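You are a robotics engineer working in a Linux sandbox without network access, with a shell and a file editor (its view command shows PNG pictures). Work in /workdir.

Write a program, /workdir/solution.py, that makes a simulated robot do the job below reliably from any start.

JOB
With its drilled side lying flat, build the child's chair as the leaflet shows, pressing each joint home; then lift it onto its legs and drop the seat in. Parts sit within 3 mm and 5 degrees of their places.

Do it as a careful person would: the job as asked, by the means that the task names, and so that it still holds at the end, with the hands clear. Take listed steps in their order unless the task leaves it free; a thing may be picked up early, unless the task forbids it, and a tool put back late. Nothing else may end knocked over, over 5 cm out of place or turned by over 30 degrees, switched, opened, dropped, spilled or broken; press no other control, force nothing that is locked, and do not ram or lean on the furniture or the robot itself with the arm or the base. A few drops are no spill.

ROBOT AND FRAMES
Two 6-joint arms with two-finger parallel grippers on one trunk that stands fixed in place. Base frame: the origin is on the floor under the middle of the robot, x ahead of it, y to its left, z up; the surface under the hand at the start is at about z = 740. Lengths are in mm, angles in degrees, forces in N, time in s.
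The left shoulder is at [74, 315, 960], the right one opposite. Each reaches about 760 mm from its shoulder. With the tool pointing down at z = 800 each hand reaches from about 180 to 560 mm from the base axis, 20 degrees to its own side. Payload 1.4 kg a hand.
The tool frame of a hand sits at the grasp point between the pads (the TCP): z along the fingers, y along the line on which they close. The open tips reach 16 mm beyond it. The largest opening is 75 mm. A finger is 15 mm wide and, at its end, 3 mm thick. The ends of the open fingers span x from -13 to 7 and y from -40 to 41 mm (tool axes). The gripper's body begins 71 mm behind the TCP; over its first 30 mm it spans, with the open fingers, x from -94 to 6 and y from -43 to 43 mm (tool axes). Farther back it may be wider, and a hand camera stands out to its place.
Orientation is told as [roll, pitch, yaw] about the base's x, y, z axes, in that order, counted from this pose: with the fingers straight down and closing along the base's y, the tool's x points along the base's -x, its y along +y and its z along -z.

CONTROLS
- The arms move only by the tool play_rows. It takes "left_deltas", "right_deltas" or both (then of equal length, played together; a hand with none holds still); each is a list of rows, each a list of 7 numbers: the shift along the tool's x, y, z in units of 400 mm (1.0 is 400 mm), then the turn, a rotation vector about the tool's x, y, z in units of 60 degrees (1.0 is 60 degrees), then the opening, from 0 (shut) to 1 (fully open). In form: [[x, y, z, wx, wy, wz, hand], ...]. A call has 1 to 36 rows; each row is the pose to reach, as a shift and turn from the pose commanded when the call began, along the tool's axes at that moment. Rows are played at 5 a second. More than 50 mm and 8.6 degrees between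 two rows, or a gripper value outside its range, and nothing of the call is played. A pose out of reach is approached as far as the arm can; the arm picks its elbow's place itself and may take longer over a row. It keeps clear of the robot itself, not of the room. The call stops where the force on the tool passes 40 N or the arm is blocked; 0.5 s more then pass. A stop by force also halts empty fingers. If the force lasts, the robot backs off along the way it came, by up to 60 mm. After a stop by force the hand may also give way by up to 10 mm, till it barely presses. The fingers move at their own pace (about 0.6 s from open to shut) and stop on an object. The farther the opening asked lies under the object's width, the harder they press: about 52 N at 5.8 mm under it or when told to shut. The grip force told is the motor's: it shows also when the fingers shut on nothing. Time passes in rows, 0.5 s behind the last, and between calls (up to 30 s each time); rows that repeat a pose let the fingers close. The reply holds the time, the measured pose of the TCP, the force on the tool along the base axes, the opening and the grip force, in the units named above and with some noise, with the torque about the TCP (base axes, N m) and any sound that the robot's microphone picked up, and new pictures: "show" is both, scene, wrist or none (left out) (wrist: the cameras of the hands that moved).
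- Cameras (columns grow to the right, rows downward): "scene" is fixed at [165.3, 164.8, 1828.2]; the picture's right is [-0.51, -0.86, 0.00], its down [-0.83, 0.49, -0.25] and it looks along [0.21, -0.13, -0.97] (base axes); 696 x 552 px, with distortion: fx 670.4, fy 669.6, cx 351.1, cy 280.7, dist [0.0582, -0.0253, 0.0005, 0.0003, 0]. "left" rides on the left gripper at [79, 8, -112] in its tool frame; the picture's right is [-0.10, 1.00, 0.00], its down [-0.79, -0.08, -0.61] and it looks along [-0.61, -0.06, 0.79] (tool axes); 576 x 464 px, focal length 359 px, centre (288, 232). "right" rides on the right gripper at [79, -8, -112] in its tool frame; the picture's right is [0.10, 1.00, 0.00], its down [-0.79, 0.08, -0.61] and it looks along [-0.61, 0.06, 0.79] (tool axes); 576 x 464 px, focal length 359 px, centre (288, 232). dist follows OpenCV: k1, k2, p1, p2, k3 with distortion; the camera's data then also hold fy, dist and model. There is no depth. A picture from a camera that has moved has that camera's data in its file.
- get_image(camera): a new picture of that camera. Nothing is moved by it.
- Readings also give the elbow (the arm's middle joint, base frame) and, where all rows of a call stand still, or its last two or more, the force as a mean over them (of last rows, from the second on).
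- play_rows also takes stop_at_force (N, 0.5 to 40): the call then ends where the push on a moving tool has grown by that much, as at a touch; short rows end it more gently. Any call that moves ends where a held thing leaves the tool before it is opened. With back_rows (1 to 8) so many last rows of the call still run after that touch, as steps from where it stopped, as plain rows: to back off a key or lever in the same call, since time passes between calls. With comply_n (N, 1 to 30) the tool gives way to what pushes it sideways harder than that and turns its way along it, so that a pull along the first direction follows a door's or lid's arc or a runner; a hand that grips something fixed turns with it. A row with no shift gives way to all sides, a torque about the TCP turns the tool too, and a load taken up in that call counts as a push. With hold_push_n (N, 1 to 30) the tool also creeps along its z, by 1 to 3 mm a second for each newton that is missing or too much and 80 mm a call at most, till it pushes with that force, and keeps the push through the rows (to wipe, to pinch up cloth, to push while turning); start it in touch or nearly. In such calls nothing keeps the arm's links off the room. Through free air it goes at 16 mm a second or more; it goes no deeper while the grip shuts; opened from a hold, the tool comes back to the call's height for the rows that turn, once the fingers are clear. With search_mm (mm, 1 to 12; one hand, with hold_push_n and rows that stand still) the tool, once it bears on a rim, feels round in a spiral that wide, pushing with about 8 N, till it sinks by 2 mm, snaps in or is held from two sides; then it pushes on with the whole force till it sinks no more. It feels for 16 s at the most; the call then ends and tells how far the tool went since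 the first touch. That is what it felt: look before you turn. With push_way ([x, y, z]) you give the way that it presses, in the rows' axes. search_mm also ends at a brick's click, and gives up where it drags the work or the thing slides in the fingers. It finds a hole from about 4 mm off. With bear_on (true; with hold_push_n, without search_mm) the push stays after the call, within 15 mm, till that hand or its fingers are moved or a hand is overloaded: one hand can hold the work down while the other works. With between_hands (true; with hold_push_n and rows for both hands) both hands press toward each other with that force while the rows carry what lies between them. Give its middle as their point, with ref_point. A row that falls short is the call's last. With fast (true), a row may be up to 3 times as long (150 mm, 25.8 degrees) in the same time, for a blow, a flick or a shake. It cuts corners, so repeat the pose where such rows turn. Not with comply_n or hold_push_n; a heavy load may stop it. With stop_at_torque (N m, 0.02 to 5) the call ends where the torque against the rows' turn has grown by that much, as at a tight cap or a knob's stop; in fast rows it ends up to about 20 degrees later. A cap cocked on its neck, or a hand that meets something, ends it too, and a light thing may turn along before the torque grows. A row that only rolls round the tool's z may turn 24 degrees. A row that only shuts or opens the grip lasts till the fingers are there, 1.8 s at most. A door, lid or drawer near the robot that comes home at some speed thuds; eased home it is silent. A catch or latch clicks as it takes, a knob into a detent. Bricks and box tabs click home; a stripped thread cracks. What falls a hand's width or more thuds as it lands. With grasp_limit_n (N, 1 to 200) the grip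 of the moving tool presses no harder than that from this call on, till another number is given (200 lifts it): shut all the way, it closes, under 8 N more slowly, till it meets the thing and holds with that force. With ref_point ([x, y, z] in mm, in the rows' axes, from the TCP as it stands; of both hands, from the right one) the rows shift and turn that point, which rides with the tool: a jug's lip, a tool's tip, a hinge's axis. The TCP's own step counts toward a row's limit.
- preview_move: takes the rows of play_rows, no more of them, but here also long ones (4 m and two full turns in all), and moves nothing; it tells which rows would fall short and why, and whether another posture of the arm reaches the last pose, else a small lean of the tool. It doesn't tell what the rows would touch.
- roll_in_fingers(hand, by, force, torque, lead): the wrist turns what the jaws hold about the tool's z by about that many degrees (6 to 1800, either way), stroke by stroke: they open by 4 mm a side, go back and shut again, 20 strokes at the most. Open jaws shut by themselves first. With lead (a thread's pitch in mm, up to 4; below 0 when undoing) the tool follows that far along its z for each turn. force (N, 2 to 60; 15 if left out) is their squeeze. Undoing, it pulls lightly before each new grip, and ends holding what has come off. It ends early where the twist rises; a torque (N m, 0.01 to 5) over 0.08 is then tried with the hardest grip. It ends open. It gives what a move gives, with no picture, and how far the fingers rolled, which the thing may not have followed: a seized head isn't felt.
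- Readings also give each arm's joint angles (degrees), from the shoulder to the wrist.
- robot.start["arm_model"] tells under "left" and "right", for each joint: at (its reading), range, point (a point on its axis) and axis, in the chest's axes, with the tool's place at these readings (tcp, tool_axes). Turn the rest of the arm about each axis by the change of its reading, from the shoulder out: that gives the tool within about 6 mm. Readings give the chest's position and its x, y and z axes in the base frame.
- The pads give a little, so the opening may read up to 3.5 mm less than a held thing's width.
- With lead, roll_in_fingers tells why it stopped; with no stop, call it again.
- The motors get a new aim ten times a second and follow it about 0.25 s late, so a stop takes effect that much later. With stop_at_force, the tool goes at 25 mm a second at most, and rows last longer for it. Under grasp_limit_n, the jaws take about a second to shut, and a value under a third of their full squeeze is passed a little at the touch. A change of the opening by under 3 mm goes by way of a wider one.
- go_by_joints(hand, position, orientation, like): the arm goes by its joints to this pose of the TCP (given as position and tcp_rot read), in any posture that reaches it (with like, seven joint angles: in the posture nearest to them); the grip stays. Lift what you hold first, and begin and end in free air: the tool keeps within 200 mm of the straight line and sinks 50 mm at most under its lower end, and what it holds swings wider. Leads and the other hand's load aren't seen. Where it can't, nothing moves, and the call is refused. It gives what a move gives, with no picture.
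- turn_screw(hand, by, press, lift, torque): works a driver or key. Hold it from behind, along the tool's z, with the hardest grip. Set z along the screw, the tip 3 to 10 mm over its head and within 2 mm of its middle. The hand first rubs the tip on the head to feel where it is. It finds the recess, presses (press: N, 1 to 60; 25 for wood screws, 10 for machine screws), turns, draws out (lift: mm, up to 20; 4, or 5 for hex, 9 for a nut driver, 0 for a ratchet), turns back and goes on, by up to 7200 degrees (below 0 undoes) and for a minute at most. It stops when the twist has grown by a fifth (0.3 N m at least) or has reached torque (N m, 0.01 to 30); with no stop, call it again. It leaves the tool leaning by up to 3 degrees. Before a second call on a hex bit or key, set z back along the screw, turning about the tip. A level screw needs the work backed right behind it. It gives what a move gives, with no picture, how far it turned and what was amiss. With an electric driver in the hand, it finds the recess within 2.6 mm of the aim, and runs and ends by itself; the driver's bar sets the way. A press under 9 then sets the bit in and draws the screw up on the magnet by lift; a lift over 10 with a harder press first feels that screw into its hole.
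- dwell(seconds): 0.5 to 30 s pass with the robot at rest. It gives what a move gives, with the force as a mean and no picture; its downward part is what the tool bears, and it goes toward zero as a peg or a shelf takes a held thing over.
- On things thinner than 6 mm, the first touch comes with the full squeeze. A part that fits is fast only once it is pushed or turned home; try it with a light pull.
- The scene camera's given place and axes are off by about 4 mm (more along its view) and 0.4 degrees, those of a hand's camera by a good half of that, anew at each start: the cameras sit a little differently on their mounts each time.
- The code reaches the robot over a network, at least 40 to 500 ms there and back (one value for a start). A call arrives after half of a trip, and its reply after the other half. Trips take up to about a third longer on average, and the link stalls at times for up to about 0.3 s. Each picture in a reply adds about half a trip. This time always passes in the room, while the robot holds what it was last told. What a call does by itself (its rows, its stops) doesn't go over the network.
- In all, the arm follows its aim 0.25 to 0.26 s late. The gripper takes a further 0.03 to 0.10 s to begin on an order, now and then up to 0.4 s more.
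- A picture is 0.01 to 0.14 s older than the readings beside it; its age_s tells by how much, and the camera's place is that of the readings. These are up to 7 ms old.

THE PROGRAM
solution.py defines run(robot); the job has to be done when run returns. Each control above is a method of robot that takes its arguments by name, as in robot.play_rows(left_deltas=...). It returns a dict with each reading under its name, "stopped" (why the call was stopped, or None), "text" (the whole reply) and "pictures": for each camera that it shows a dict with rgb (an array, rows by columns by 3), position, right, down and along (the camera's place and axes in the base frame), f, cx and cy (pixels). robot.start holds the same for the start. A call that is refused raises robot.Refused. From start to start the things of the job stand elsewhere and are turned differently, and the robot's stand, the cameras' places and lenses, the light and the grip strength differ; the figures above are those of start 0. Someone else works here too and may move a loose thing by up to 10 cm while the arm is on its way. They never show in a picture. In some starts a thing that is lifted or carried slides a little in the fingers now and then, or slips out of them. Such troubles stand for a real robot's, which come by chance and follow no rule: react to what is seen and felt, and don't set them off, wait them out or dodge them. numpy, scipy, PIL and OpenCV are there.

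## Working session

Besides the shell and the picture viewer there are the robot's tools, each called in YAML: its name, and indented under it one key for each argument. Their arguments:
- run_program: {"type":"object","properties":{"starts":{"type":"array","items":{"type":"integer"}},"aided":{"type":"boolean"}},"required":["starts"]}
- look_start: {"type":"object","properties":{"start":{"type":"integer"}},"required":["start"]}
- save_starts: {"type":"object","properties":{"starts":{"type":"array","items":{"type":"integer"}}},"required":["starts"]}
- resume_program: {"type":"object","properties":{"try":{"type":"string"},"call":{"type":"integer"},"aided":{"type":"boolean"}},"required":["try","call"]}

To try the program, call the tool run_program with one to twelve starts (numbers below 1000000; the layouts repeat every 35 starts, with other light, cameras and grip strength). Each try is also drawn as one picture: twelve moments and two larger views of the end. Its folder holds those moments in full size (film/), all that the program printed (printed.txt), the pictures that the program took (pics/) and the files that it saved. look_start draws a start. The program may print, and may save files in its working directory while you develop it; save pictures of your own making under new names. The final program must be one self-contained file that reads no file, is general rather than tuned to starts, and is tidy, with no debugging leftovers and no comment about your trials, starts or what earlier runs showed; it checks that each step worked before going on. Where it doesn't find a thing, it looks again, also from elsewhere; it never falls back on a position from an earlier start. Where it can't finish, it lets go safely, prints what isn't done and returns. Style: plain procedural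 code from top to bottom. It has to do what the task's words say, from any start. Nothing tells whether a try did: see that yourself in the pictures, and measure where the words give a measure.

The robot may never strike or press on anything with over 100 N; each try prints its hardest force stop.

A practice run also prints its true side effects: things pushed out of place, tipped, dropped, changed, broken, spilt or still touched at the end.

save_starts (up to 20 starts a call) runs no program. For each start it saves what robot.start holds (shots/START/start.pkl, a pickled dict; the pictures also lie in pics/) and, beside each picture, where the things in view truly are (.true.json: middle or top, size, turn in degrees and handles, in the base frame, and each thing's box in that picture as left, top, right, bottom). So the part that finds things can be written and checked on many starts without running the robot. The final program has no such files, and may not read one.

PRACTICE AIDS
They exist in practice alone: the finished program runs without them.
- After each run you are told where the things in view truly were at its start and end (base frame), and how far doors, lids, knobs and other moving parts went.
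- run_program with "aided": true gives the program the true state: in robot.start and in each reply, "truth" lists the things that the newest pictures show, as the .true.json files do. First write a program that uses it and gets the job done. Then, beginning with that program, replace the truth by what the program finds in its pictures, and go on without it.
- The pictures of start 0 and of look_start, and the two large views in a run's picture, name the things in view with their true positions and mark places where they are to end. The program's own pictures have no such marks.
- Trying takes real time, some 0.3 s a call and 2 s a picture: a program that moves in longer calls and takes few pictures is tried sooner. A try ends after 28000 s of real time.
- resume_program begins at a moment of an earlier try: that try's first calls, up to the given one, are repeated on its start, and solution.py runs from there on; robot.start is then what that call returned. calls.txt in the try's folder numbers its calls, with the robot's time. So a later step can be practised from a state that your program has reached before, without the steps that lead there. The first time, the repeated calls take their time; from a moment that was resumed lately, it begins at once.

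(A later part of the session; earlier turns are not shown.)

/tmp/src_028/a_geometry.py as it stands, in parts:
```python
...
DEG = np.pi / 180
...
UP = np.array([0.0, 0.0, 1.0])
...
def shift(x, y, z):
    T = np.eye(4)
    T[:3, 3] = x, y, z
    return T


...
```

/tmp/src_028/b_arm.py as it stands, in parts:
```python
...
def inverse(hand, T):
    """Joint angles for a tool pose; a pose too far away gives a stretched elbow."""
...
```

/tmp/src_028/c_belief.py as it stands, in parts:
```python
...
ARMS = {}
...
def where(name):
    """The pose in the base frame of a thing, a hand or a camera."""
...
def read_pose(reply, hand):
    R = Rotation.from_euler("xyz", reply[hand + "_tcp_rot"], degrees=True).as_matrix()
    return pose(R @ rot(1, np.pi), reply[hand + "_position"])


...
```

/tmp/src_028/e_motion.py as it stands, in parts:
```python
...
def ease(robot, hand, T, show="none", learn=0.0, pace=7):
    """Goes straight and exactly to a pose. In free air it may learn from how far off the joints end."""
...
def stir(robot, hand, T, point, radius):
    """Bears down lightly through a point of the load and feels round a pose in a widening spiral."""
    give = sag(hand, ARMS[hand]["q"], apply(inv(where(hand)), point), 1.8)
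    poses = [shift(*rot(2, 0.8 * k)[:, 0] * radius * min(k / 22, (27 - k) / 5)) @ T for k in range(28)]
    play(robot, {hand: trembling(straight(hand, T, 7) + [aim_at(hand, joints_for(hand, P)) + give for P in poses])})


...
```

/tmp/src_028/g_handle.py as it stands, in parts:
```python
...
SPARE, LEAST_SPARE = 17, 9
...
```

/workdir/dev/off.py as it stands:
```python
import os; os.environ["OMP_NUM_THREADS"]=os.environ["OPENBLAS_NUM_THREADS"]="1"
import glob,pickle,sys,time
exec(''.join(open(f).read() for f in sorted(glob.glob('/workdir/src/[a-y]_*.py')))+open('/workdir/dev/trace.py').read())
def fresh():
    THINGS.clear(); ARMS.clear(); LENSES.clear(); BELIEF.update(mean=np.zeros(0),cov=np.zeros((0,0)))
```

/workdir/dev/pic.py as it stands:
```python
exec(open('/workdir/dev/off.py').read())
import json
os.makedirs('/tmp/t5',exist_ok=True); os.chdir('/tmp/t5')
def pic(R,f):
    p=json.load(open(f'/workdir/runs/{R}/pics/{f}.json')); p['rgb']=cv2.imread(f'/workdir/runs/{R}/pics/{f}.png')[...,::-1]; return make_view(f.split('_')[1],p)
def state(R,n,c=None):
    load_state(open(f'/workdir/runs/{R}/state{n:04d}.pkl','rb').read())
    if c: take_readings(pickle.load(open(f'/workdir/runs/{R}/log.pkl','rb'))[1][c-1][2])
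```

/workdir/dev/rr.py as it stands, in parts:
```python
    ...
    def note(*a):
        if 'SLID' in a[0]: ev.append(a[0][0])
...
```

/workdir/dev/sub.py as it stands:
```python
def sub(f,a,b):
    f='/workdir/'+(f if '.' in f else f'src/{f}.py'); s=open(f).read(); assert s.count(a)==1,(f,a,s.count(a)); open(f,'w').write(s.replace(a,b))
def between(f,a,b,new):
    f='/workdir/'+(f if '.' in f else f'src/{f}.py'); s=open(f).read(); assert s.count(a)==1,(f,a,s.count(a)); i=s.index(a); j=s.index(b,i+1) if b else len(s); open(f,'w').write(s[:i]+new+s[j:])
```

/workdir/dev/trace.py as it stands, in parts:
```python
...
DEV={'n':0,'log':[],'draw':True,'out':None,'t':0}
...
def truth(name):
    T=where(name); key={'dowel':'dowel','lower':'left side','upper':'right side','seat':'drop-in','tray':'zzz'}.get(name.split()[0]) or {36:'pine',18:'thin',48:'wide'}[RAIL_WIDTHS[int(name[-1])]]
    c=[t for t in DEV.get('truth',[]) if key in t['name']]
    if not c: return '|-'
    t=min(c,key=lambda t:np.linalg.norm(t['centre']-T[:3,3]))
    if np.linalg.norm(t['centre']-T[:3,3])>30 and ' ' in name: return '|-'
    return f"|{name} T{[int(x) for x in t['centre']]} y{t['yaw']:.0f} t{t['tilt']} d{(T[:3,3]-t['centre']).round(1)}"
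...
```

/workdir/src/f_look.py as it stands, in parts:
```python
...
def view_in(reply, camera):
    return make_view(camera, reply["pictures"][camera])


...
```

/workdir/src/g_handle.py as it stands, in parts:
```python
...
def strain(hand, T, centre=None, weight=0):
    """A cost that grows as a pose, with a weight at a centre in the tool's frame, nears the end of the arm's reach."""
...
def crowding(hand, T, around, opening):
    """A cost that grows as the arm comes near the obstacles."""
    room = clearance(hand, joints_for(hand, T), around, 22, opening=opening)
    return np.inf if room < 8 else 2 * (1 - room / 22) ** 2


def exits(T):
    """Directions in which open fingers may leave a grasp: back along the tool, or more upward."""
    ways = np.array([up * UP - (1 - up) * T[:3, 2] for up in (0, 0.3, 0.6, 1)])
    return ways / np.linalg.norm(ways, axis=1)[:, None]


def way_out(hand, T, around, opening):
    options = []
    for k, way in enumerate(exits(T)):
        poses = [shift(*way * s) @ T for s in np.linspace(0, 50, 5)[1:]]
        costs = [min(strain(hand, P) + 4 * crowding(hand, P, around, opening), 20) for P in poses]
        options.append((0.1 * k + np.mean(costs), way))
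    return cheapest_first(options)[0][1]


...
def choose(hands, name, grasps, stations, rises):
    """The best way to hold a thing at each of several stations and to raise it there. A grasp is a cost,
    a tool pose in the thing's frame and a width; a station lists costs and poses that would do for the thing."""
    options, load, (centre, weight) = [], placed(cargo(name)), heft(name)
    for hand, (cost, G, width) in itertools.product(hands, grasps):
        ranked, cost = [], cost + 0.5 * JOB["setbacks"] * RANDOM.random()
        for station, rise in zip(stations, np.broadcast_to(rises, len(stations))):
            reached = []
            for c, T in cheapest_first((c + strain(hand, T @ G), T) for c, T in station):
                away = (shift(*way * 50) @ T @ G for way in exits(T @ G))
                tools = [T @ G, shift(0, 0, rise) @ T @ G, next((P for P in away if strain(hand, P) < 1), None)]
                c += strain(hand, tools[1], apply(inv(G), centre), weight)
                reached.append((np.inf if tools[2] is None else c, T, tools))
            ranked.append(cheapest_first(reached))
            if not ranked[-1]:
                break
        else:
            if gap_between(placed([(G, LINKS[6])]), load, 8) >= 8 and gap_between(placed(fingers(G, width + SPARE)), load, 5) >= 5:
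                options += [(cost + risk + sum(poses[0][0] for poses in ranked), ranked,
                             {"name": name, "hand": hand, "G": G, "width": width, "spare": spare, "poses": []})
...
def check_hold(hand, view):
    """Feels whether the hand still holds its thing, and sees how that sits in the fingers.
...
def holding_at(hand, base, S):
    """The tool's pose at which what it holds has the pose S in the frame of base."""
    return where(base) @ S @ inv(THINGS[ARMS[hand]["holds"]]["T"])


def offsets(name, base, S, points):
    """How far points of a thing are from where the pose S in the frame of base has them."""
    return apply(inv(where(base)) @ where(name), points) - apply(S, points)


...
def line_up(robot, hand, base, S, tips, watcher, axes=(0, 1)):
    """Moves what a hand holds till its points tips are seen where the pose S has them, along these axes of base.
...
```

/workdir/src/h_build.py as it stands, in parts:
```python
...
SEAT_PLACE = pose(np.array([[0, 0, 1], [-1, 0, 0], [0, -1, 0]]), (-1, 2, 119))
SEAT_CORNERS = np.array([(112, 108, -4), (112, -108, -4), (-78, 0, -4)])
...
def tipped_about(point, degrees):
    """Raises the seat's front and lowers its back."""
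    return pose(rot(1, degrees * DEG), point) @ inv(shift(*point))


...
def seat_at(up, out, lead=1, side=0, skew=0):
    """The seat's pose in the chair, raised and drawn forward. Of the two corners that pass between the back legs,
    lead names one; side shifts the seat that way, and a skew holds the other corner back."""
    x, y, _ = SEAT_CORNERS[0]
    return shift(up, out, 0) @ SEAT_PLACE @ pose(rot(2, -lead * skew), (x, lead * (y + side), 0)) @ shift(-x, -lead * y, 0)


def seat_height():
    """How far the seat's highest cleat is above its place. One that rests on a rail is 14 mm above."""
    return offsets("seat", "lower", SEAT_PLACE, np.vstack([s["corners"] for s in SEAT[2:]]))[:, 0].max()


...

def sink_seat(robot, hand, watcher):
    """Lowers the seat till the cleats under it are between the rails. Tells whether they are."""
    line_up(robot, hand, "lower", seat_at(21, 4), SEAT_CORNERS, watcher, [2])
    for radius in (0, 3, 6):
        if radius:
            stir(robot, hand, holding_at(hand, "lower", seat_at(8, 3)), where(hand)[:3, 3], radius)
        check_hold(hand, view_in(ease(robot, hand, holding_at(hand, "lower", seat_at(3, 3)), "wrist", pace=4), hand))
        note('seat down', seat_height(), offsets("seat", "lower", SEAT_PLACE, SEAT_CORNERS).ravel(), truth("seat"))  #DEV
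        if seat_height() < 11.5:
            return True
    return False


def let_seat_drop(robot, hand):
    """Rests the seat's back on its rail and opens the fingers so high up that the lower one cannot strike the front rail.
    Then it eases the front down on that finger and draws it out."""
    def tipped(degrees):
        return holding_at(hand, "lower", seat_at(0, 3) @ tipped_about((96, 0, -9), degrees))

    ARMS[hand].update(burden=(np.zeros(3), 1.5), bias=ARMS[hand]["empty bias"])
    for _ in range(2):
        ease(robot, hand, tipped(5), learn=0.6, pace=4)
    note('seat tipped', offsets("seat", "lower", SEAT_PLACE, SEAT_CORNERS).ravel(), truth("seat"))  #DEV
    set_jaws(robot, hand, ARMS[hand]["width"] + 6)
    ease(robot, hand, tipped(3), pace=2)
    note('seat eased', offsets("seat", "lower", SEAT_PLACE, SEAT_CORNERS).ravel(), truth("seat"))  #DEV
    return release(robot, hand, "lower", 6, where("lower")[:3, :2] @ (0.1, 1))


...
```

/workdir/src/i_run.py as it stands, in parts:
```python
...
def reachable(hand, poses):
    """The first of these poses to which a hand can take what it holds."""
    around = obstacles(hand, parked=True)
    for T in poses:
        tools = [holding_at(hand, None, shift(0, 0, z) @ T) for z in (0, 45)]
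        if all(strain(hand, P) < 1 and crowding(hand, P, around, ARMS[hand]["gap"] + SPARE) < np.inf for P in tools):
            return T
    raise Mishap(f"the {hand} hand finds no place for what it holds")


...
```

```bash
cd /workdir && grep -A30 "the seat does not go in" runs/028_start64/notes.txt | grep -v -E "cand" | cut -c1-230 | head -24; cat > /tmp/t.py <<'F'
exec(open('/workdir/dev/pic.py').read())
log=pickle.load(open('/workdir/runs/028_start64/log.pkl','rb'))[1]
for c in range(546,560):
    k,kw,r=log[c-1]
    if 'right_tcp_rot' in r:
        T=read_pose(r,'right'); print(c,k,T[:3,3],T[:3,2],T[:3,1],r['right_finger_gap'],inverse('right',T)/DEG,[(t['centre'],t['tilt'],t['yaw']) for t in r.get('truth') or [] if 'drop' in t['name']])
F
python3 /tmp/t.py
```

```text
[1825s c546] SETBACK drop_seat_in () the seat does not go in
[1825s c546] CHECKPOINT setback
[1853s c551]   view 272 right 1 seat:0.88
[1853s c551] hover [-1.71  5.92 40.45  0.02  0.1   0.95] |seat T[568, -271, 838] y-60 t0 d[ 5.2 -7.9 11.5]
[1856s c552] ease right [-2.92  1.35  0.68] [-0.04 -0.56  0.6   1.18 -0.65 -1.06] bias [-0.04 -0.07  0.32 -1.02  0.52  0.52] F [-1.3  0.1 -1.8]
[1859s c553] ease right [-1.91  0.93  2.82] [-0.06  0.38  0.22 -4.11 -0.08  3.35] bias [-0.04 -0.07  0.32 -1.02  0.52  0.52] F [-1.3  1.1 -2.4]
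[1859s c553] down [-1.42  1.88  3.54  0.06 -0.4   0.12] |seat T[570, -275, 801] y-61 t1 d[ 5.2 -7.4 11.6]
[1861s c554] ease right [-2.7  -0.02 -3.7 ] [-0.24  0.32  0.39  0.39 -0.15 -0.3 ] bias [-0.11 -0.23  0.1   0.06  0.02 -0.14] F [-3.5  1.   1.8]
[1865s c556]   view 273 right 1 seat:0.07
[1865s c556] SETBACK drop_seat_in () seat is not where it was
[1865s c556] CHECKPOINT setback
[1868s c557] REVIEW ['seat']
[1872s c559]   view 274 scene 10 seat:0.06
[1878s c560]   view 275 right 0 
[1885s c561]   view 276 right 1 seat:0.38
[1885s c561] found again seat False [ 577.27 -283.46  809.03] [ 569.55 -208.44  809.  ] |seat T[568, -199, 790] y-55 t16 d[ 1.5 -9.4 19. ]
[1892s c562]   view 277 right 0 
546 play_rows [354.  332.8 970.1] [ 0.96  0.27 -0.01] [ 0.01 -0.03  1.  ] 9.0 [ 74.99  64.98  62.49 -36.88  59.08  92.4 ] [([453.0, 346.0, 955.0], 0, -103.0)]
547 play_rows [355.1 330.5 998.1] [ 0.96  0.27 -0.01] [ 0.01 -0.03  1.  ] 9.0 [ 74.84  61.41  62.61 -33.25  59.03  92.37] [([453.0, 345.0, 982.0], 0, -103.0)]
548 play_rows [354.8 330.7 997.8] [ 0.96  0.27 -0.01] [ 0.01 -0.03  1.  ] 9.0 [ 74.88  61.47  62.56 -33.26  59.06  92.37] [([453.0, 345.0, 983.0], 0, -103.0)]
549 play_rows [ 476.8   38.4 1345.5] [ 0.77 -0.52  0.36] [-0.4   0.04  0.91] 9.0 [ 55.47  53.08  31.04 -82.72  68.77  12.68] [([546.0, -22.0, 1372.0], 24, -145.0)]
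550 play_rows [ 629.7 -320.6 1086.6] [0.67 0.64 0.38] [-0.45 -0.06  0.89] 9.0 [-18.4   55.02  78.39 -84.57 -55.27 109.93] [([702.0, -258.0, 1124.0], 28, -76.0)]
551 play_rows [ 504.6 -355.4  843.8] [ 0.56  0.83 -0.01] [ 0.02 -0.    1.  ] 9.0 [-29.33  63.73 103.2  -71.17 -85.02  85.46] [([568.0, -271.0, 838.0], 0, -60.0)]
552 play_rows [ 504.4 -357.6  823.9] [ 0.57  0.82 -0.01] [ 0.02 -0.01  1.  ] 9.0 [-29.61  67.64 101.16 -73.06 -85.    85.58] [([568.0, -274.0, 818.0], 0, -60.0)]
553 play_rows [ 505.6 -358.3  805.9] [ 0.58  0.82 -0.  ] [ 0.02 -0.01  1.  ] 9.0 [-29.65  72.54  98.36 -79.87 -84.45  89.97] [([570.0, -275.0, 801.0], 1, -61.0)]
554 play_rows [ 502.7 -358.3  802.2] [ 0.58  0.82 -0.  ] [ 0.03 -0.02  1.  ] 9.0 [-29.84  72.86  98.76 -79.48 -84.64  89.67] [([567.0, -275.0, 798.0], 0, -61.0)]
555 play_rows [ 502.4 -357.5  802. ] [ 0.57  0.82 -0.  ] [ 0.03 -0.02  1.  ] 26.9 [-29.75  72.88  98.76 -79.46 -84.76  89.62] [([567.0, -275.0, 797.0], 0, -61.0)]
556 play_rows [ 501.2 -355.4  846.7] [ 0.57  0.82 -0.01] [ 0.03 -0.01  1.  ] 26.9 [-29.59  63.2  104.78 -73.74 -84.59  87.67] [([566.0, -273.0, 813.0], 16, -60.0)]
557 play_rows [ 502.2 -354.9  895.6] [ 0.57  0.82 -0.01] [ 0.03 -0.01  1.  ] 26.9 [-29.47  54.24 108.06 -69.19 -84.47  88.7 ] [([568.0, -199.0, 790.0], 16, -55.0)]
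558 play_rows [ 185.4 -514.6 1182.3] [ 0.39 -0.66 -0.65] [0.86 0.5  0.  ] 26.9 [-59.95 -24.86  85.71  69.45  -0.36   0.03] [([568.0, -199.0, 790.0], 16, -55.0)]
```

```bash
cd /workdir && python3 - <<'F'
exec(open('/workdir/dev/sub.py').read())
between('g_handle','def exits(T):','def way_out','''def exits(T):
    """Directions along the pads in which open fingers may leave a grasp: back along the tool, or more upward."""
    upward = UP - T[2, 1] * T[:3, 1]
    ways = np.array([up * upward - (1 - up) * T[:3, 2] for up in (0, 0.3, 0.6, 0.9)])
    return ways / np.linalg.norm(ways, axis=1)[:, None]


def left_behind(hand, T):
    """A pose within reach to which the hand can leave a grasp, or None."""
    return next((P for P in (shift(*way * 50) @ T for way in exits(T)) if strain(hand, P) < 1), None)


''')
sub('g_handle','''                away = (shift(*way * 50) @ T @ G for way in exits(T @ G))
                tools = [T @ G, shift(0, 0, rise) @ T @ G, next((P for P in away if strain(hand, P) < 1), None)]
''','''                tools = [T @ G, shift(0, 0, rise) @ T @ G, drawn_back(hand, T @ G)]
''')
sub('g_handle','def left_behind','def drawn_back')
sub('i_run','''for z in (0, 45)]
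        if all(strain(hand, P) < 1 and crowding(hand, P, around, ARMS[hand]["gap"] + SPARE) < np.inf for P in tools):''','''for z in (0, 45)]
        if drawn_back(hand, tools[0]) is not None and all(
                strain(hand, P) < 1 and crowding(hand, P, around, ARMS[hand]["gap"] + SPARE) < np.inf for P in tools):''')
between('h_build','def sink_seat','    ARMS[hand].update(burden=(np.zeros(3), 1.5)','''def seat_tipped(hand, up, degrees):
    """The tool's pose that holds the seat's back this far over its rail and its front higher."""
    return holding_at(hand, "lower", seat_at(up, 3) @ tipped_about((96, 0, -9), degrees))


def sink_seat(robot, hand, watcher):
    """Lowers the seat, back first, till the cleats under it are between the rails. Tells whether they are."""
    line_up(robot, hand, "lower", seat_at(21, 4), SEAT_CORNERS, watcher, [2])
    for radius in (0, 3, 6):
        if radius:
            stir(robot, hand, seat_tipped(hand, 5, 2.5), where(hand)[:3, 3], radius)
        check_hold(hand, view_in(ease(robot, hand, seat_tipped(hand, -1, 3.5), "wrist", pace=4), hand))
        note('seat down', seat_height(), offsets("seat", "lower", SEAT_PLACE, SEAT_CORNERS).ravel(), truth("seat"))  #DEV
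        if offsets("seat", "lower", SEAT_PLACE, SEAT_CORNERS[:2])[:, 0].max() < 8:
            return True
    return False


def let_seat_drop(robot, hand):
    """Rests the seat's back on its rail and opens the fingers so high up that the lower one cannot strike the front rail.
    Then it eases the front down on that finger and draws it out."""
''')
sub('h_build','ease(robot, hand, tipped(5), learn','ease(robot, hand, seat_tipped(hand, 0, 5), learn')
sub('h_build','ease(robot, hand, tipped(3), pace','ease(robot, hand, seat_tipped(hand, 0, 3), pace')
F
for r in 61 63; do echo == $r; awk '/STEP stand_up/,/STEP drop_seat/' runs/028_start$r/notes.txt | grep -v -E " ease |view|cand" | cut -c1-250; done
```

```text
== 61
[1570s c478] STEP stand_up ()
[1570s c478] way? plan left 1.68 [ 0.   -0.53 -0.85] [-28. -34. 238.] [-36.05  52.65  87.18 -41.78 -83.63  74.46] [-44.15  32.4   52.33  68.27  24.95  37.69]
[1570s c478] hops 4 1419 [(0.2, 1.5, 0.6)] None
[1570s c478] plan lower left 1.68 17 [ 0.   -0.53 -0.85] [-28. -34. 238.] [-36.  58.  87. -47. -84.  74.] [-44.  30.  66.  57.  25.  38.]
[1614s c481] doubt [0.17 0.28 0.31]
[1619s c483] grasped lower 35.5 |lower T[404, -27, 749] y-91 t0 d[ 4.7  0.8 -0.2]
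[1623s c484] lifted |lower T[408, -35, 790] y-91 t1 d[3.8 0.4 0.5] [ 381.25  -61.12 1028.79] [ -5.1   4.2 -14.6] (array([ 61.79,  18.39, 101.52]), np.float64(9.217781856))
[1653s c488] hover [46.59 13.82 -4.38  1.98  0.89  1.93] |lower T[548, 397, 981] y-8 t89 d[8.2 2.1 5.6]
[1660s c490] down [ 5.26 -1.12 -1.53  0.08 -0.4  -0.62] |lower T[563, 391, 941] y-10 t90 d[7.5 2.8 4.3]
[1666s c493] chair [547.29 279.48 939.84] 170.0
[1666s c493] CHECKPOINT chair set down
[1666s c493] CHECKPOINT stand_up
[1666s c493] STEP drop_seat_in ()
== 63
[1359s c441] STEP stand_up ()
[1359s c441] way? plan left 0.7 [ 0.   -0.53 -0.85] [-28. -34. 238.] [-27.32  57.24  82.64 -46.87 -74.25  88.43] [-39.24  22.86  68.    68.88  24.7   45.53]
[1359s c441] hops 4 1433 [(0.2, 0.5, 0.7)] None
[1359s c441] plan lower left 0.7 17 [ 0.   -0.53 -0.85] [-28. -34. 238.] [-27.  63.  82. -52. -74.  88.] [-39.  21.  79.  59.  25.  45.]
[1404s c444] doubt [0.18 0.28 0.29]
[1408s c446] grasped lower 35.7 |lower T[385, 32, 749] y-89 t0 d[-4.3 -2.  -0. ]
[1412s c447] lifted |lower T[384, 30, 789] y-90 t0 d[-4.5 -1.7  0.9] [ 352.52   -4.73 1028.67] [ -1.7   1.3 -10. ] (array([ 63.23,  18.92, 101.16]), np.float64(9.217781856))
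[1434s c450] hover [44.04  8.19 -1.05  1.2   1.49  1.5 ] |lower T[599, 455, 981] y-10 t88 d[ 2.2 -2.3  3. ]
[1439s c452] down [ 3.48  3.38 -0.73  0.36 -0.26 -0.16] |lower T[603, 454, 940] y-11 t90 d[ 2.8 -2.6  3.5]
[1446s c455] chair [579.94 334.01 940.01] 168.0
[1446s c455] CHECKPOINT chair set down
[1446s c455] CHECKPOINT stand_up
[1446s c455] STEP drop_seat_in ()
```

```bash
cd /workdir && cat dev/mk.sh dev/final.sh && cat /tmp/all.sh; cat dev/endall.sh; wc -l src/*.py; ls dev; ls; diff -r /tmp/src_028 src | head -500
```

```text
#!/bin/bash
# usage: mk.sh experiment.py
cd /workdir; (echo 'import os; os.environ["OMP_NUM_THREADS"]=os.environ["OPENBLAS_NUM_THREADS"]="1"'; cat src/[a-y]_*.py dev/trace.py dev/$1; cat <<'F'

def run(robot):
    import traceback
    t0=_time.time()
    try: main(Logged(robot))
    except Exception: note(traceback.format_exc()); print(traceback.format_exc()[-500:])
    finally:
        import resource; note('wall',_time.time()-t0,'cpu',_time.process_time(),'rss',resource.getrusage(resource.RUSAGE_SELF).ru_maxrss//1024); checkpoint('end'); _pk.dump((robot.start,DEV['log']),open('log.pkl','wb'))
F
) > solution.py; python3 -m py_compile solution.py
#!/bin/bash
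cd /workdir; cat src/[a-y]_*.py | grep -v '#DEV' > /tmp/final.py && python3 - <<'F'
import re
s=open('/tmp/final.py').read().rstrip()+'\n'
open('/workdir/solution.py','w').write(s)
F
python3 -m py_compile solution.py && ! grep -n -E "note\(|checkpoint|truth|DEV" solution.py; wc solution.py
#!/bin/bash
# all.sh mode layouts...
m=$1; shift; a=(); b=(); i=0; for s in "$@"; do if ((i%2)); then b+=($s); else a+=($s); fi; i=$((i+1)); done
python3 /tmp/a.py $m ${a[@]} > /tmp/o1.txt 2>&1 & python3 /tmp/a.py $m ${b[@]} > /tmp/o2.txt 2>&1; wait; cat /tmp/o1.txt /tmp/o2.txt | sed -E 's/ j[LR]0\.[0-9]//g'
#!/bin/bash
echo "$@" | xargs -n 2 -P 2 python3 /workdir/dev/endsim.py 2>&1
   140 src/a_geometry.py
   105 src/b_arm.py
   173 src/c_belief.py
   282 src/d_vision.py
   147 src/d_zfind.py
   310 src/e_motion.py
   243 src/f_look.py
   407 src/g_handle.py
   608 src/h_build.py
   106 src/i_run.py
  2521 total
a.py
all.sh
c1.py
calls.py
dims.py
e1.py
e10.py
e11.py
e12.py
e13.py
e2.py
e3.py
e4.py
e5.py
e6.py
e7.py
e8.py
e9.py
eb.py
endall.sh
endsim.py
f1.py
f2.py
f2b.py
f3.py
f4.py
fake.py
final.sh
full.py
g1.py
h1.py
k0.py
kin.py
l1.py
l2.py
layouts.py
mk.sh
mont.py
obs0.pkl
obs1.pkl
obs2.pkl
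off.py
pic.py
r1.py
r2.py
railerr.py
rr.py
sim.py
slides.py
sub.py
sum.sh
t1.py
t2.py
t3.py
t4.py
trace.py
vis0.py
wall.py
__pycache__
dev
pics
runs
shots
solution.py
src
start0
v
diff -r /tmp/src_028/d_vision.py src/d_vision.py
85c85,86
<     """Rows of point, direction, colour and weight along the edges of a thing that face the eye."""
---
>     """Rows of point, direction, colour and weight along the edges of a thing that face the eye.
>     A dark face that is seen edge on mirrors what is behind it, so its edges are left out."""
90c91,92
<         facing = (s["planes"][:, :3] @ eye + s["planes"][:, 3] > 0)[s["edges"][:, 2:]].sum(1)
---
>         heights = (s["planes"][:, :3] @ eye + s["planes"][:, 3])[s["edges"][:, 2:]]
>         facing = (heights > 0).sum(1) * ~((heights > 0) & (heights < 12) & (s["colour"] == DARK)).any(1)
diff -r /tmp/src_028/f_look.py src/f_look.py
208c208
<     """Looks for a loose thing, first about where it was, then all over the table."""
---
>     """Looks for a loose thing, first about where it was, then all over the table and on top of other things."""
213a214
>         tilt = (radius > 160 or JOB["setbacks"] > 2) and not is_dowel(name) and name not in ("lower", "tray")
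217c218
<             T = best_fit(views, name, rests, turn, allowed & (np.linalg.norm(GRID - last[:2, 3], axis=2) < radius))
---
>             T = best_fit(views, name, rests, turn, allowed & (np.linalg.norm(GRID - last[:2, 3], axis=2) < radius), tilt)
219c220
<             put(name, min((T @ S for S in symmetries), key=lambda T: apart(T, last)[1]), lying(4, 2))
---
>             put(name, min((T @ S for S in symmetries), key=lambda T: apart(T, last)[1]), spread(4, 3) if tilt else lying(4, 2))
diff -r /tmp/src_028/g_handle.py src/g_handle.py
5a6
> ALONG_PADS = np.array([1, 0, 1, 0, 1, 0])
31,32c32,34
<     """Directions in which open fingers may leave a grasp: back along the tool, or more upward."""
<     ways = np.array([up * UP - (1 - up) * T[:3, 2] for up in (0, 0.3, 0.6, 1)])
---
>     """Directions along the pads in which open fingers may leave a grasp: back along the tool, or more upward."""
>     upward = UP - T[2, 1] * T[:3, 1]
>     ways = np.array([up * upward - (1 - up) * T[:3, 2] for up in (0, 0.3, 0.6, 0.9)])
35a38,42
> def drawn_back(hand, T):
>     """A pose within reach to which the hand can leave a grasp, or None."""
>     return next((P for P in (shift(*way * 50) @ T for way in exits(T)) if strain(hand, P) < 1), None)
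> 
> 
59,60c66
<                 away = (shift(*way * 50) @ T @ G for way in exits(T @ G))
<                 tools = [T @ G, shift(0, 0, rise) @ T @ G, next((P for P in away if strain(hand, P) < 1), None)]
---
>                 tools = [T @ G, shift(0, 0, rise) @ T @ G, drawn_back(hand, T @ G)]
114a121,122
>     if not pieces:
>         raise Mishap(f"{carrier} is not found")
189a198,208
> def is_heavy(hand):
>     return ARMS[hand]["burden"][1] > 1.5
> 
> 
> def settle(hand, G):
>     """The pads bring a light thing to their middle and turn it flat against themselves."""
>     name = ARMS[hand]["holds"]
>     put(name, twist(untwist(THINGS[name]["T"] @ G) * ALONG_PADS) @ inv(G), np.zeros(6), hand)
>     loosen(name, spread((1.5, 0.1, 1.5), (0.2, 1.5, 0.2)), where(hand))
> 
> 
198c217
<         loosen(name, spread((6, 0.5, 6), (2, 7, 2)), where(hand))
---
>         loosen(name, spread((6, 0.5, 6), (2, 7, 2)) * (1 if is_heavy(hand) else ALONG_PADS), where(hand))
229c248
<     name, heavy = arm["holds"], arm["burden"][1] > 1.5
---
>     name, heavy = arm["holds"], is_heavy(hand)
289c308,310
<         check_hold(hand, view_in(ease(robot, hand, holding_at(hand, base, S), "wrist", 0.7), hand))
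---
>         reply = ease(robot, hand, holding_at(hand, base, S), "wrist", 0.7)
>         feel_hold(hand)
>         track(view_in(reply, hand))
diff -r /tmp/src_028/h_build.py src/h_build.py
71,72c71,72
< def stands(robot, name, view):
<     """Whether a dowel shows where it was put; if it does not in this view, it is looked at from elsewhere."""
---
> def check_standing(robot, name, nearer, view):
>     """Makes sure that a dowel or a rail shows where it was stood, in this view or from elsewhere."""
74c74
<     for hand, swerve, dip in ((view["camera"], 0.5, 45), (PARTNER[view["camera"]], 0, 30), (view["camera"], -0.6, 30)):
---
>     for hand, swerve, dip in ((nearer, 0.5, 45), (PARTNER[nearer], 0, 30), (nearer, -0.6, 30)):
77c77
<             other = look_at(robot, hand, apply(where(name), (0, 0, 14)), 170, swerve, dip * DEG)
---
>             other = look_at(robot, hand, apply(where(name), (0, 0, 14 if is_dowel(name) else 110)), 170, swerve, dip * DEG)
80c80,82
<     return not 0 <= max(shares) < 0.45
---
>     if 0 <= max(shares) < 0.45:
>         attach(name, None)
>         raise missed(name)
97,99c99
<     if not stands(robot, name, view_in(reply, hand)):
<         attach(name, None)
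<         raise missed(name)
---
>     check_standing(robot, name, hand, view_in(reply, hand))
136c136,137
< def plan_squaring(k, T):
---
> def plan_squaring(k, T, share=1.0):
>     """Takes a rail that stands at the pose T by its top and turns it by this share of the way into line."""
139c140,142
<     ends = [(0.2 * apart(end, T)[1], end) for _, end in either_way(where("lower") @ rail_place(k))]
---
>     place = where("lower") @ rail_place(k)
>     yaw = heading(inv(place) @ T)
>     ends = [(0.2 * abs(turn), place @ pose(rot(2, yaw + share * turn))) for turn in wrapped(np.array([0, np.pi]) - yaw)]
143a147
>     """A rail may be stood out of line, if it could be turned back even from a little farther."""
145,147c149,154
<     stands = [where("lower") @ rail_place(k) @ S for S in turns(24)[:12]]
<     stands = either_way(stands[0]) + cheapest_first(option for T in stands[1:] for option in either_way(T, 0.7 + plan_squaring(k, T)["cost"]))
<     return choose(SIDE, f"rail {k}", grasps, [stands, [option for cost, T in sources for option in either_way(T, cost)]], 50)
---
>     place = where("lower") @ rail_place(k)
>     stands = either_way(place)
>     for yaw in np.r_[-75:0:15, 15:91:15] * DEG:
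>         stands += either_way(place @ pose(rot(2, yaw)), 0.7 + plan_squaring(k, place @ pose(rot(2, 1.06 * yaw)))["cost"])
>     sources = [option for cost, T in sources for option in either_way(T, cost)]
>     return choose(SIDE, f"rail {k}", grasps, [cheapest_first(stands), sources], 50)
201a209
>     settle(hand, plan["G"])
214a223,225
>     if JOB["setbacks"]:
>         loosen(name, spread(0, 3), where(name) @ shift(0, 0, -110))
>         check_standing(robot, name, "right", picture(robot, "scene"))
216c227,229
<     loosen(name, spread(0, (1.5, 1.5, 1)) * (2 if JOB["setbacks"] else 1), where(name) @ shift(0, 0, -110))
---
>     if plan is NO_PLAN:
>         plan = plan_squaring(k, where(name), 0.3)
>     loosen(name, spread(0, (1.5, 1.5, 1)), where(name) @ shift(0, 0, -110))
504a518,522
> def seat_tipped(hand, up, degrees):
>     """The tool's pose that holds the seat's back this far over its rail and its front higher."""
>     return holding_at(hand, "lower", seat_at(up, 3) @ tipped_about((96, 0, -9), degrees))
> 
> 
506c524
<     """Lowers the seat till the cleats under it are between the rails. Tells whether they are."""
---
>     """Lowers the seat, back first, till the cleats under it are between the rails. Tells whether they are."""
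510,511c528,529
<             stir(robot, hand, holding_at(hand, "lower", seat_at(8, 3)), where(hand)[:3, 3], radius)
<         check_hold(hand, view_in(ease(robot, hand, holding_at(hand, "lower", seat_at(3, 3)), "wrist", pace=4), hand))
---
>             stir(robot, hand, seat_tipped(hand, 5, 2.5), where(hand)[:3, 3], radius)
>         check_hold(hand, view_in(ease(robot, hand, seat_tipped(hand, -1, 3.5), "wrist", pace=4), hand))
513c531
<         if seat_height() < 11.5:
---
>         if offsets("seat", "lower", SEAT_PLACE, SEAT_CORNERS[:2])[:, 0].max() < 8:
521,523d538
<     def tipped(degrees):
<         return holding_at(hand, "lower", seat_at(0, 3) @ tipped_about((96, 0, -9), degrees))
< 
526c541
<         ease(robot, hand, tipped(5), learn=0.6, pace=4)
---
>         ease(robot, hand, seat_tipped(hand, 0, 5), learn=0.6, pace=4)
529c544
<     ease(robot, hand, tipped(3), pace=2)
---
>     ease(robot, hand, seat_tipped(hand, 0, 3), pace=2)
diff -r /tmp/src_028/i_run.py src/i_run.py
11c11,12
<         if all(strain(hand, P) < 1 and crowding(hand, P, around, ARMS[hand]["gap"] + SPARE) < np.inf for P in tools):
---
>         if drawn_back(hand, tools[0]) is not None and all(
>                 strain(hand, P) < 1 and crowding(hand, P, around, ARMS[hand]["gap"] + SPARE) < np.inf for P in tools):
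```

```bash
cd /workdir && dev/mk.sh full.py && cat dev/full.py dev/trace.py && cat /tmp/a.py && (time /tmp/all.sh all 4 14) 2>&1 | tail -30
```

```text
main = run
import pickle as _pk, time as _time
DEV={'n':0,'log':[],'draw':True,'out':None,'t':0}
np.set_printoptions(precision=2,suppress=True,linewidth=220)
def note(*a):
    if DEV['out'] is None: DEV['out']=open('notes.txt','w',buffering=1)
    print(f"[{DEV['t']:.0f}s c{len(DEV['log'])}]",*[(round(float(x),2) if isinstance(x,(float,np.floating)) else x) for x in a],file=DEV['out'])
def trace_view(view,shares):
    DEV['n']+=1
    note('  view',DEV['n'],view['camera'],len(shares),' '.join(f'{k}:{v:.2f}' for k,v in shares.items() if (v<.7 and THINGS[k]['parent']!='tray') or THINGS[k]['parent'] in ARMS))
    if not DEV['draw']: return
    names=[n for n in bodies() if THINGS[n]['solids'][0]['colour']!=OTHER]
    im=cv2.resize((255*(view['rgb']/255)**.7).astype('u1'),None,fx=1.5,fy=1.5,interpolation=cv2.INTER_CUBIC)[...,::-1].copy()
    if names:
        l=outline(view,names)
        if len(l['X']):
            t,g=find_edges(view,l['pixels'],l['normals'],l['kind'],3)
            for p,ok in zip(l['pixels'],g&(abs(t)<1.5)): cv2.circle(im,tuple(int(x) for x in (((p+.5)*1.5-.5)*16)),14,(0,255,0) if ok else (0,0,255),-1,cv2.LINE_AA,4)
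    cv2.imwrite(f"v{DEV['n']:03d}_{view['camera']}.jpg",im,[cv2.IMWRITE_JPEG_QUALITY,85])
def dump_state():
    return _pk.dumps(({k:{a:b for a,b in v.items() if a!='solids'} for k,v in THINGS.items()},{k:solid_key(v['solids']) for k,v in THINGS.items()},ARMS,LENSES,BELIEF,globals().get('JOB')))
def _named(): return dict(FRAME=FRAME,DOWEL=DOWEL,TRAY=TRAY,SEAT=SEAT,TRUNK=TRUNK,SEAT_STAND=SEAT_STAND,**{f'R{w}':v for w,v in RAILS.items()})
def solid_key(s):
    for k,v in _named().items():
        if s is v: return k
    return s
def load_state(b):
    t,s,a,l,be,j=_pk.loads(b); THINGS.clear(); THINGS.update(t); ARMS.update({h:dict({'adrift':False,'spare':17},**v) for h,v in a.items()}); LENSES.update(l); BELIEF.update(be)
    if j is not None: JOB.update(j)
    for k in t: THINGS[k]['solids']=_named()[s[k]] if isinstance(s[k],str) else s[k]
def checkpoint(tag=''):
    note('CHECKPOINT',tag); open(f"state{len(DEV['log']):04d}.pkl",'wb').write(dump_state())
class Logged:
    def __init__(s,r): s.r=r; s.start=r.start; s.Refused=r.Refused
    def __getattr__(s,k):
        def f(**kw):
            r=getattr(s.r,k)(**kw); DEV['t']=r.get('time',DEV['t']); DEV['log'].append((k,kw,{a:b for a,b in r.items() if a!='pictures'}))
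            if r.get('truth'): DEV['truth']=r['truth']
            ex=[l for l in r['text'].split('\n') if not l.startswith(('time','left_','right_','chest','left joints','right joints','stops so far'))]
            if ex and k!='get_image': note('   >>',' | '.join(ex))
            return r
        return f
def truth(name):
    T=where(name); key={'dowel':'dowel','lower':'left side','upper':'right side','seat':'drop-in','tray':'zzz'}.get(name.split()[0]) or {36:'pine',18:'thin',48:'wide'}[RAIL_WIDTHS[int(name[-1])]]
    c=[t for t in DEV.get('truth',[]) if key in t['name']]
    if not c: return '|-'
    t=min(c,key=lambda t:np.linalg.norm(t['centre']-T[:3,3]))
    if np.linalg.norm(t['centre']-T[:3,3])>30 and ' ' in name: return '|-'
    return f"|{name} T{[int(x) for x in t['centre']]} y{t['yaw']:.0f} t{t['tilt']} d{(T[:3,3]-t['centre']).round(1)}"
def resume(robot,path):
    load_state(open('/workdir/runs/'+path,'rb').read()); take_readings(robot.start)
exec(open('/workdir/dev/fake.py').read())
def cheat(r):
    for h in SIDE: park(r,h)
    for k in range(6):
        put(f'rail {k}',rail_place(k),np.zeros(6),'lower')
        for top in (0,1): b,S,_=socket(k,top); put(f'dowel {k+6*top}',S,np.zeros(6),b)
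def show(r): print('   chair',apply(where('lower'),(0,0,119))[:2],round(np.arctan2(where('lower')[1,1],where('lower')[0,1])/DEG-90)%360)
build=[(fit_dowel,k,False) for k in (5,4,1,3,0,2)]+[(fit_rail,k) for k in (0,1,2,3,5,4)]+[(fit_dowel,k,True) for k in (5,4,1,3,0,2)]
steps=[(lay_out_side,)]+(build if sys.argv[1]=='all' else [(cheat,)])+[(fit_upper,)]+[(press_joint,k) for k in (0,2,3,1,4,5)]+[(stand_up,),(show,),(drop_seat_in,)]
for s in map(int,sys.argv[2:]): trial(s,steps,verbose=len(sys.argv)==3)
   plan rail 2 right 0.5921505770701913 17 [ 1.  0. -1.] [-11.   0.  60.] [ 71.   2. 124.  20.  47.  54.] [-89.  43. 113.  29. -36.  77.]
   plan rail 3 right 2.121837557072834 17 [ 1.  0. -0.] [-11.   0. -30.] [-19.  32. 142.  20. -65.  71.] [-24.  21. 135.  -3. -14. -25.]
   plan rail 3 right 0.3866072152449723 17 [ 0.  0. -1.] [  0.   0. 102.] [ 26.  -4. 108.  66. -10. -51.] [ 23.  -4. 108.  62.   1.  20.]
   plan rail 5 right 1.8187765324963387 17 [ 1.  0. -1.] [ 0.  0. 90.] [23. 29. 82. 20. 36. 35.] [-89.  27. 148.  -1. -37.  94.]
   plan rail 5 right 0.5198516161016441 17 [ 1.  0. -1.] [  0.   0. 102.] [20. 39. 56. 49. 25. 39.] [15. 32. 70. 34.  5. 10.]
   plan rail 4 right 0.40448750977947434 17 [-1.  0.  0.] [0. 0. 0.] [-38.  33. 113.  30.  -2. -56.] [-33.  28. 121.  27.  -2. -30.]
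   plan rail 4 right 1.4593662079142704 17 [ 1.  0. -1.] [ 0.  0. 90.] [ 10.   6. 116.   1. -22. -13.] [-85.  39. 121.  27. -35.  74.]
   plan rail 4 right 0.30472191563265505 17 [ 0.  0. -1.] [  0.   0. 102.] [ 15.  32.  63.  62.  -9. -16.] [16. 31. 64. 61.  2. 13.]
   plan dowel 6 left 1.3737522804409998 17 [ 1.  0. -1.] [-6.  0. 24.] [ -5.  26. 129. -20.   7.   4.] [-56.  37.  58.  40.  -2.  -5.]
   plan dowel 6 right 1.5383327107354865 17 [ 1.  0. -1.] [-6.  0. 24.] [ 19. -18. 123.  25.  -3.   2.] [16. 26. 76. 30.  6. 10.]
   plan dowel 7 left 1.334527119776184 17 [ 1.  0. -1.] [-6.  0. 24.] [  1.  26. 129. -19.  11.   8.] [-56.  37.  58.  40.  -2.  -5.]
   plan dowel 7 right 1.3511262350845428 17 [ 0.  0. -1.] [-3.  0. 25.] [21.  0. 99. 52.  5. 17.] [17. 26. 67. 58.  3. 13.]
   plan dowel 8 left 1.3448075515596027 17 [ 1.  0. -1.] [-6.  0. 24.] [-13.  34. 114. -13.   1.  -2.] [-56.  37.  58.  40.  -2.  -5.]
   plan dowel 9 left 1.1229007745210233 17 [ 1.  0. -1.] [-6.  0. 24.] [ -9.  33. 116. -14.   5.   1.] [-63.  27.  73.  35.   4.   1.]
   plan dowel 10 left 0.9495873125929396 17 [ 0.  0. -1.] [-3.  0. 25.] [-7. 41. 91. 23. -3. -9.] [-44.  17.  80.  59.  -2.  -8.]
   plan dowel 11 left 0.8741950441404603 17 [ 0.  0. -1.] [-3.  0. 25.] [-3. 41. 92. 23. -1. -6.] [-54.   5.  94.  56.   0.  -3.]
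   plan upper left 2.0985015226283243 17 [-0. -0. -1.] [-28.  -3.  10.] [-48.  37.  50.  68.  17.  29.] [-17.  25. 129.  17.  29.  68.]
   plan joint right 0.21682917689281753 25.0
   plan joint right 0.18633231299858238 25.0
   plan joint right 0.1836981794043488 14.999999999999998
   plan joint right 0.18633231299858238 25.0
   plan joint right 0.28362490066776613 25.0
   plan joint right 0.5353981633974483 45.0
    x right 0.6623502768404044 [-0.  0. -1.] [-28. -34. 238.] [ 25.  61.  72. -48. -68.  92.] [ 17.  13.  80.  80. -14. 104.]
   plan lower right 0.6623502768404044 17 [-0.  0. -1.] [-28. -34. 238.] [ 25.  66.  71. -52. -68.  92.] [ 17.  13.  89.  71. -14. 104.]
   plan seat right 0.9540996703564082 17 [ 1.  0. -0.] [-103.  -35.   -4.] [-36.  38. 123. -24. -47.  64.] [ 69.  37.  94. -15.  54. 125.] [ 73.  36.  95. -12.  57. 128.]

real	2m7.331s
user	3m59.179s
sys	0m0.194s
```

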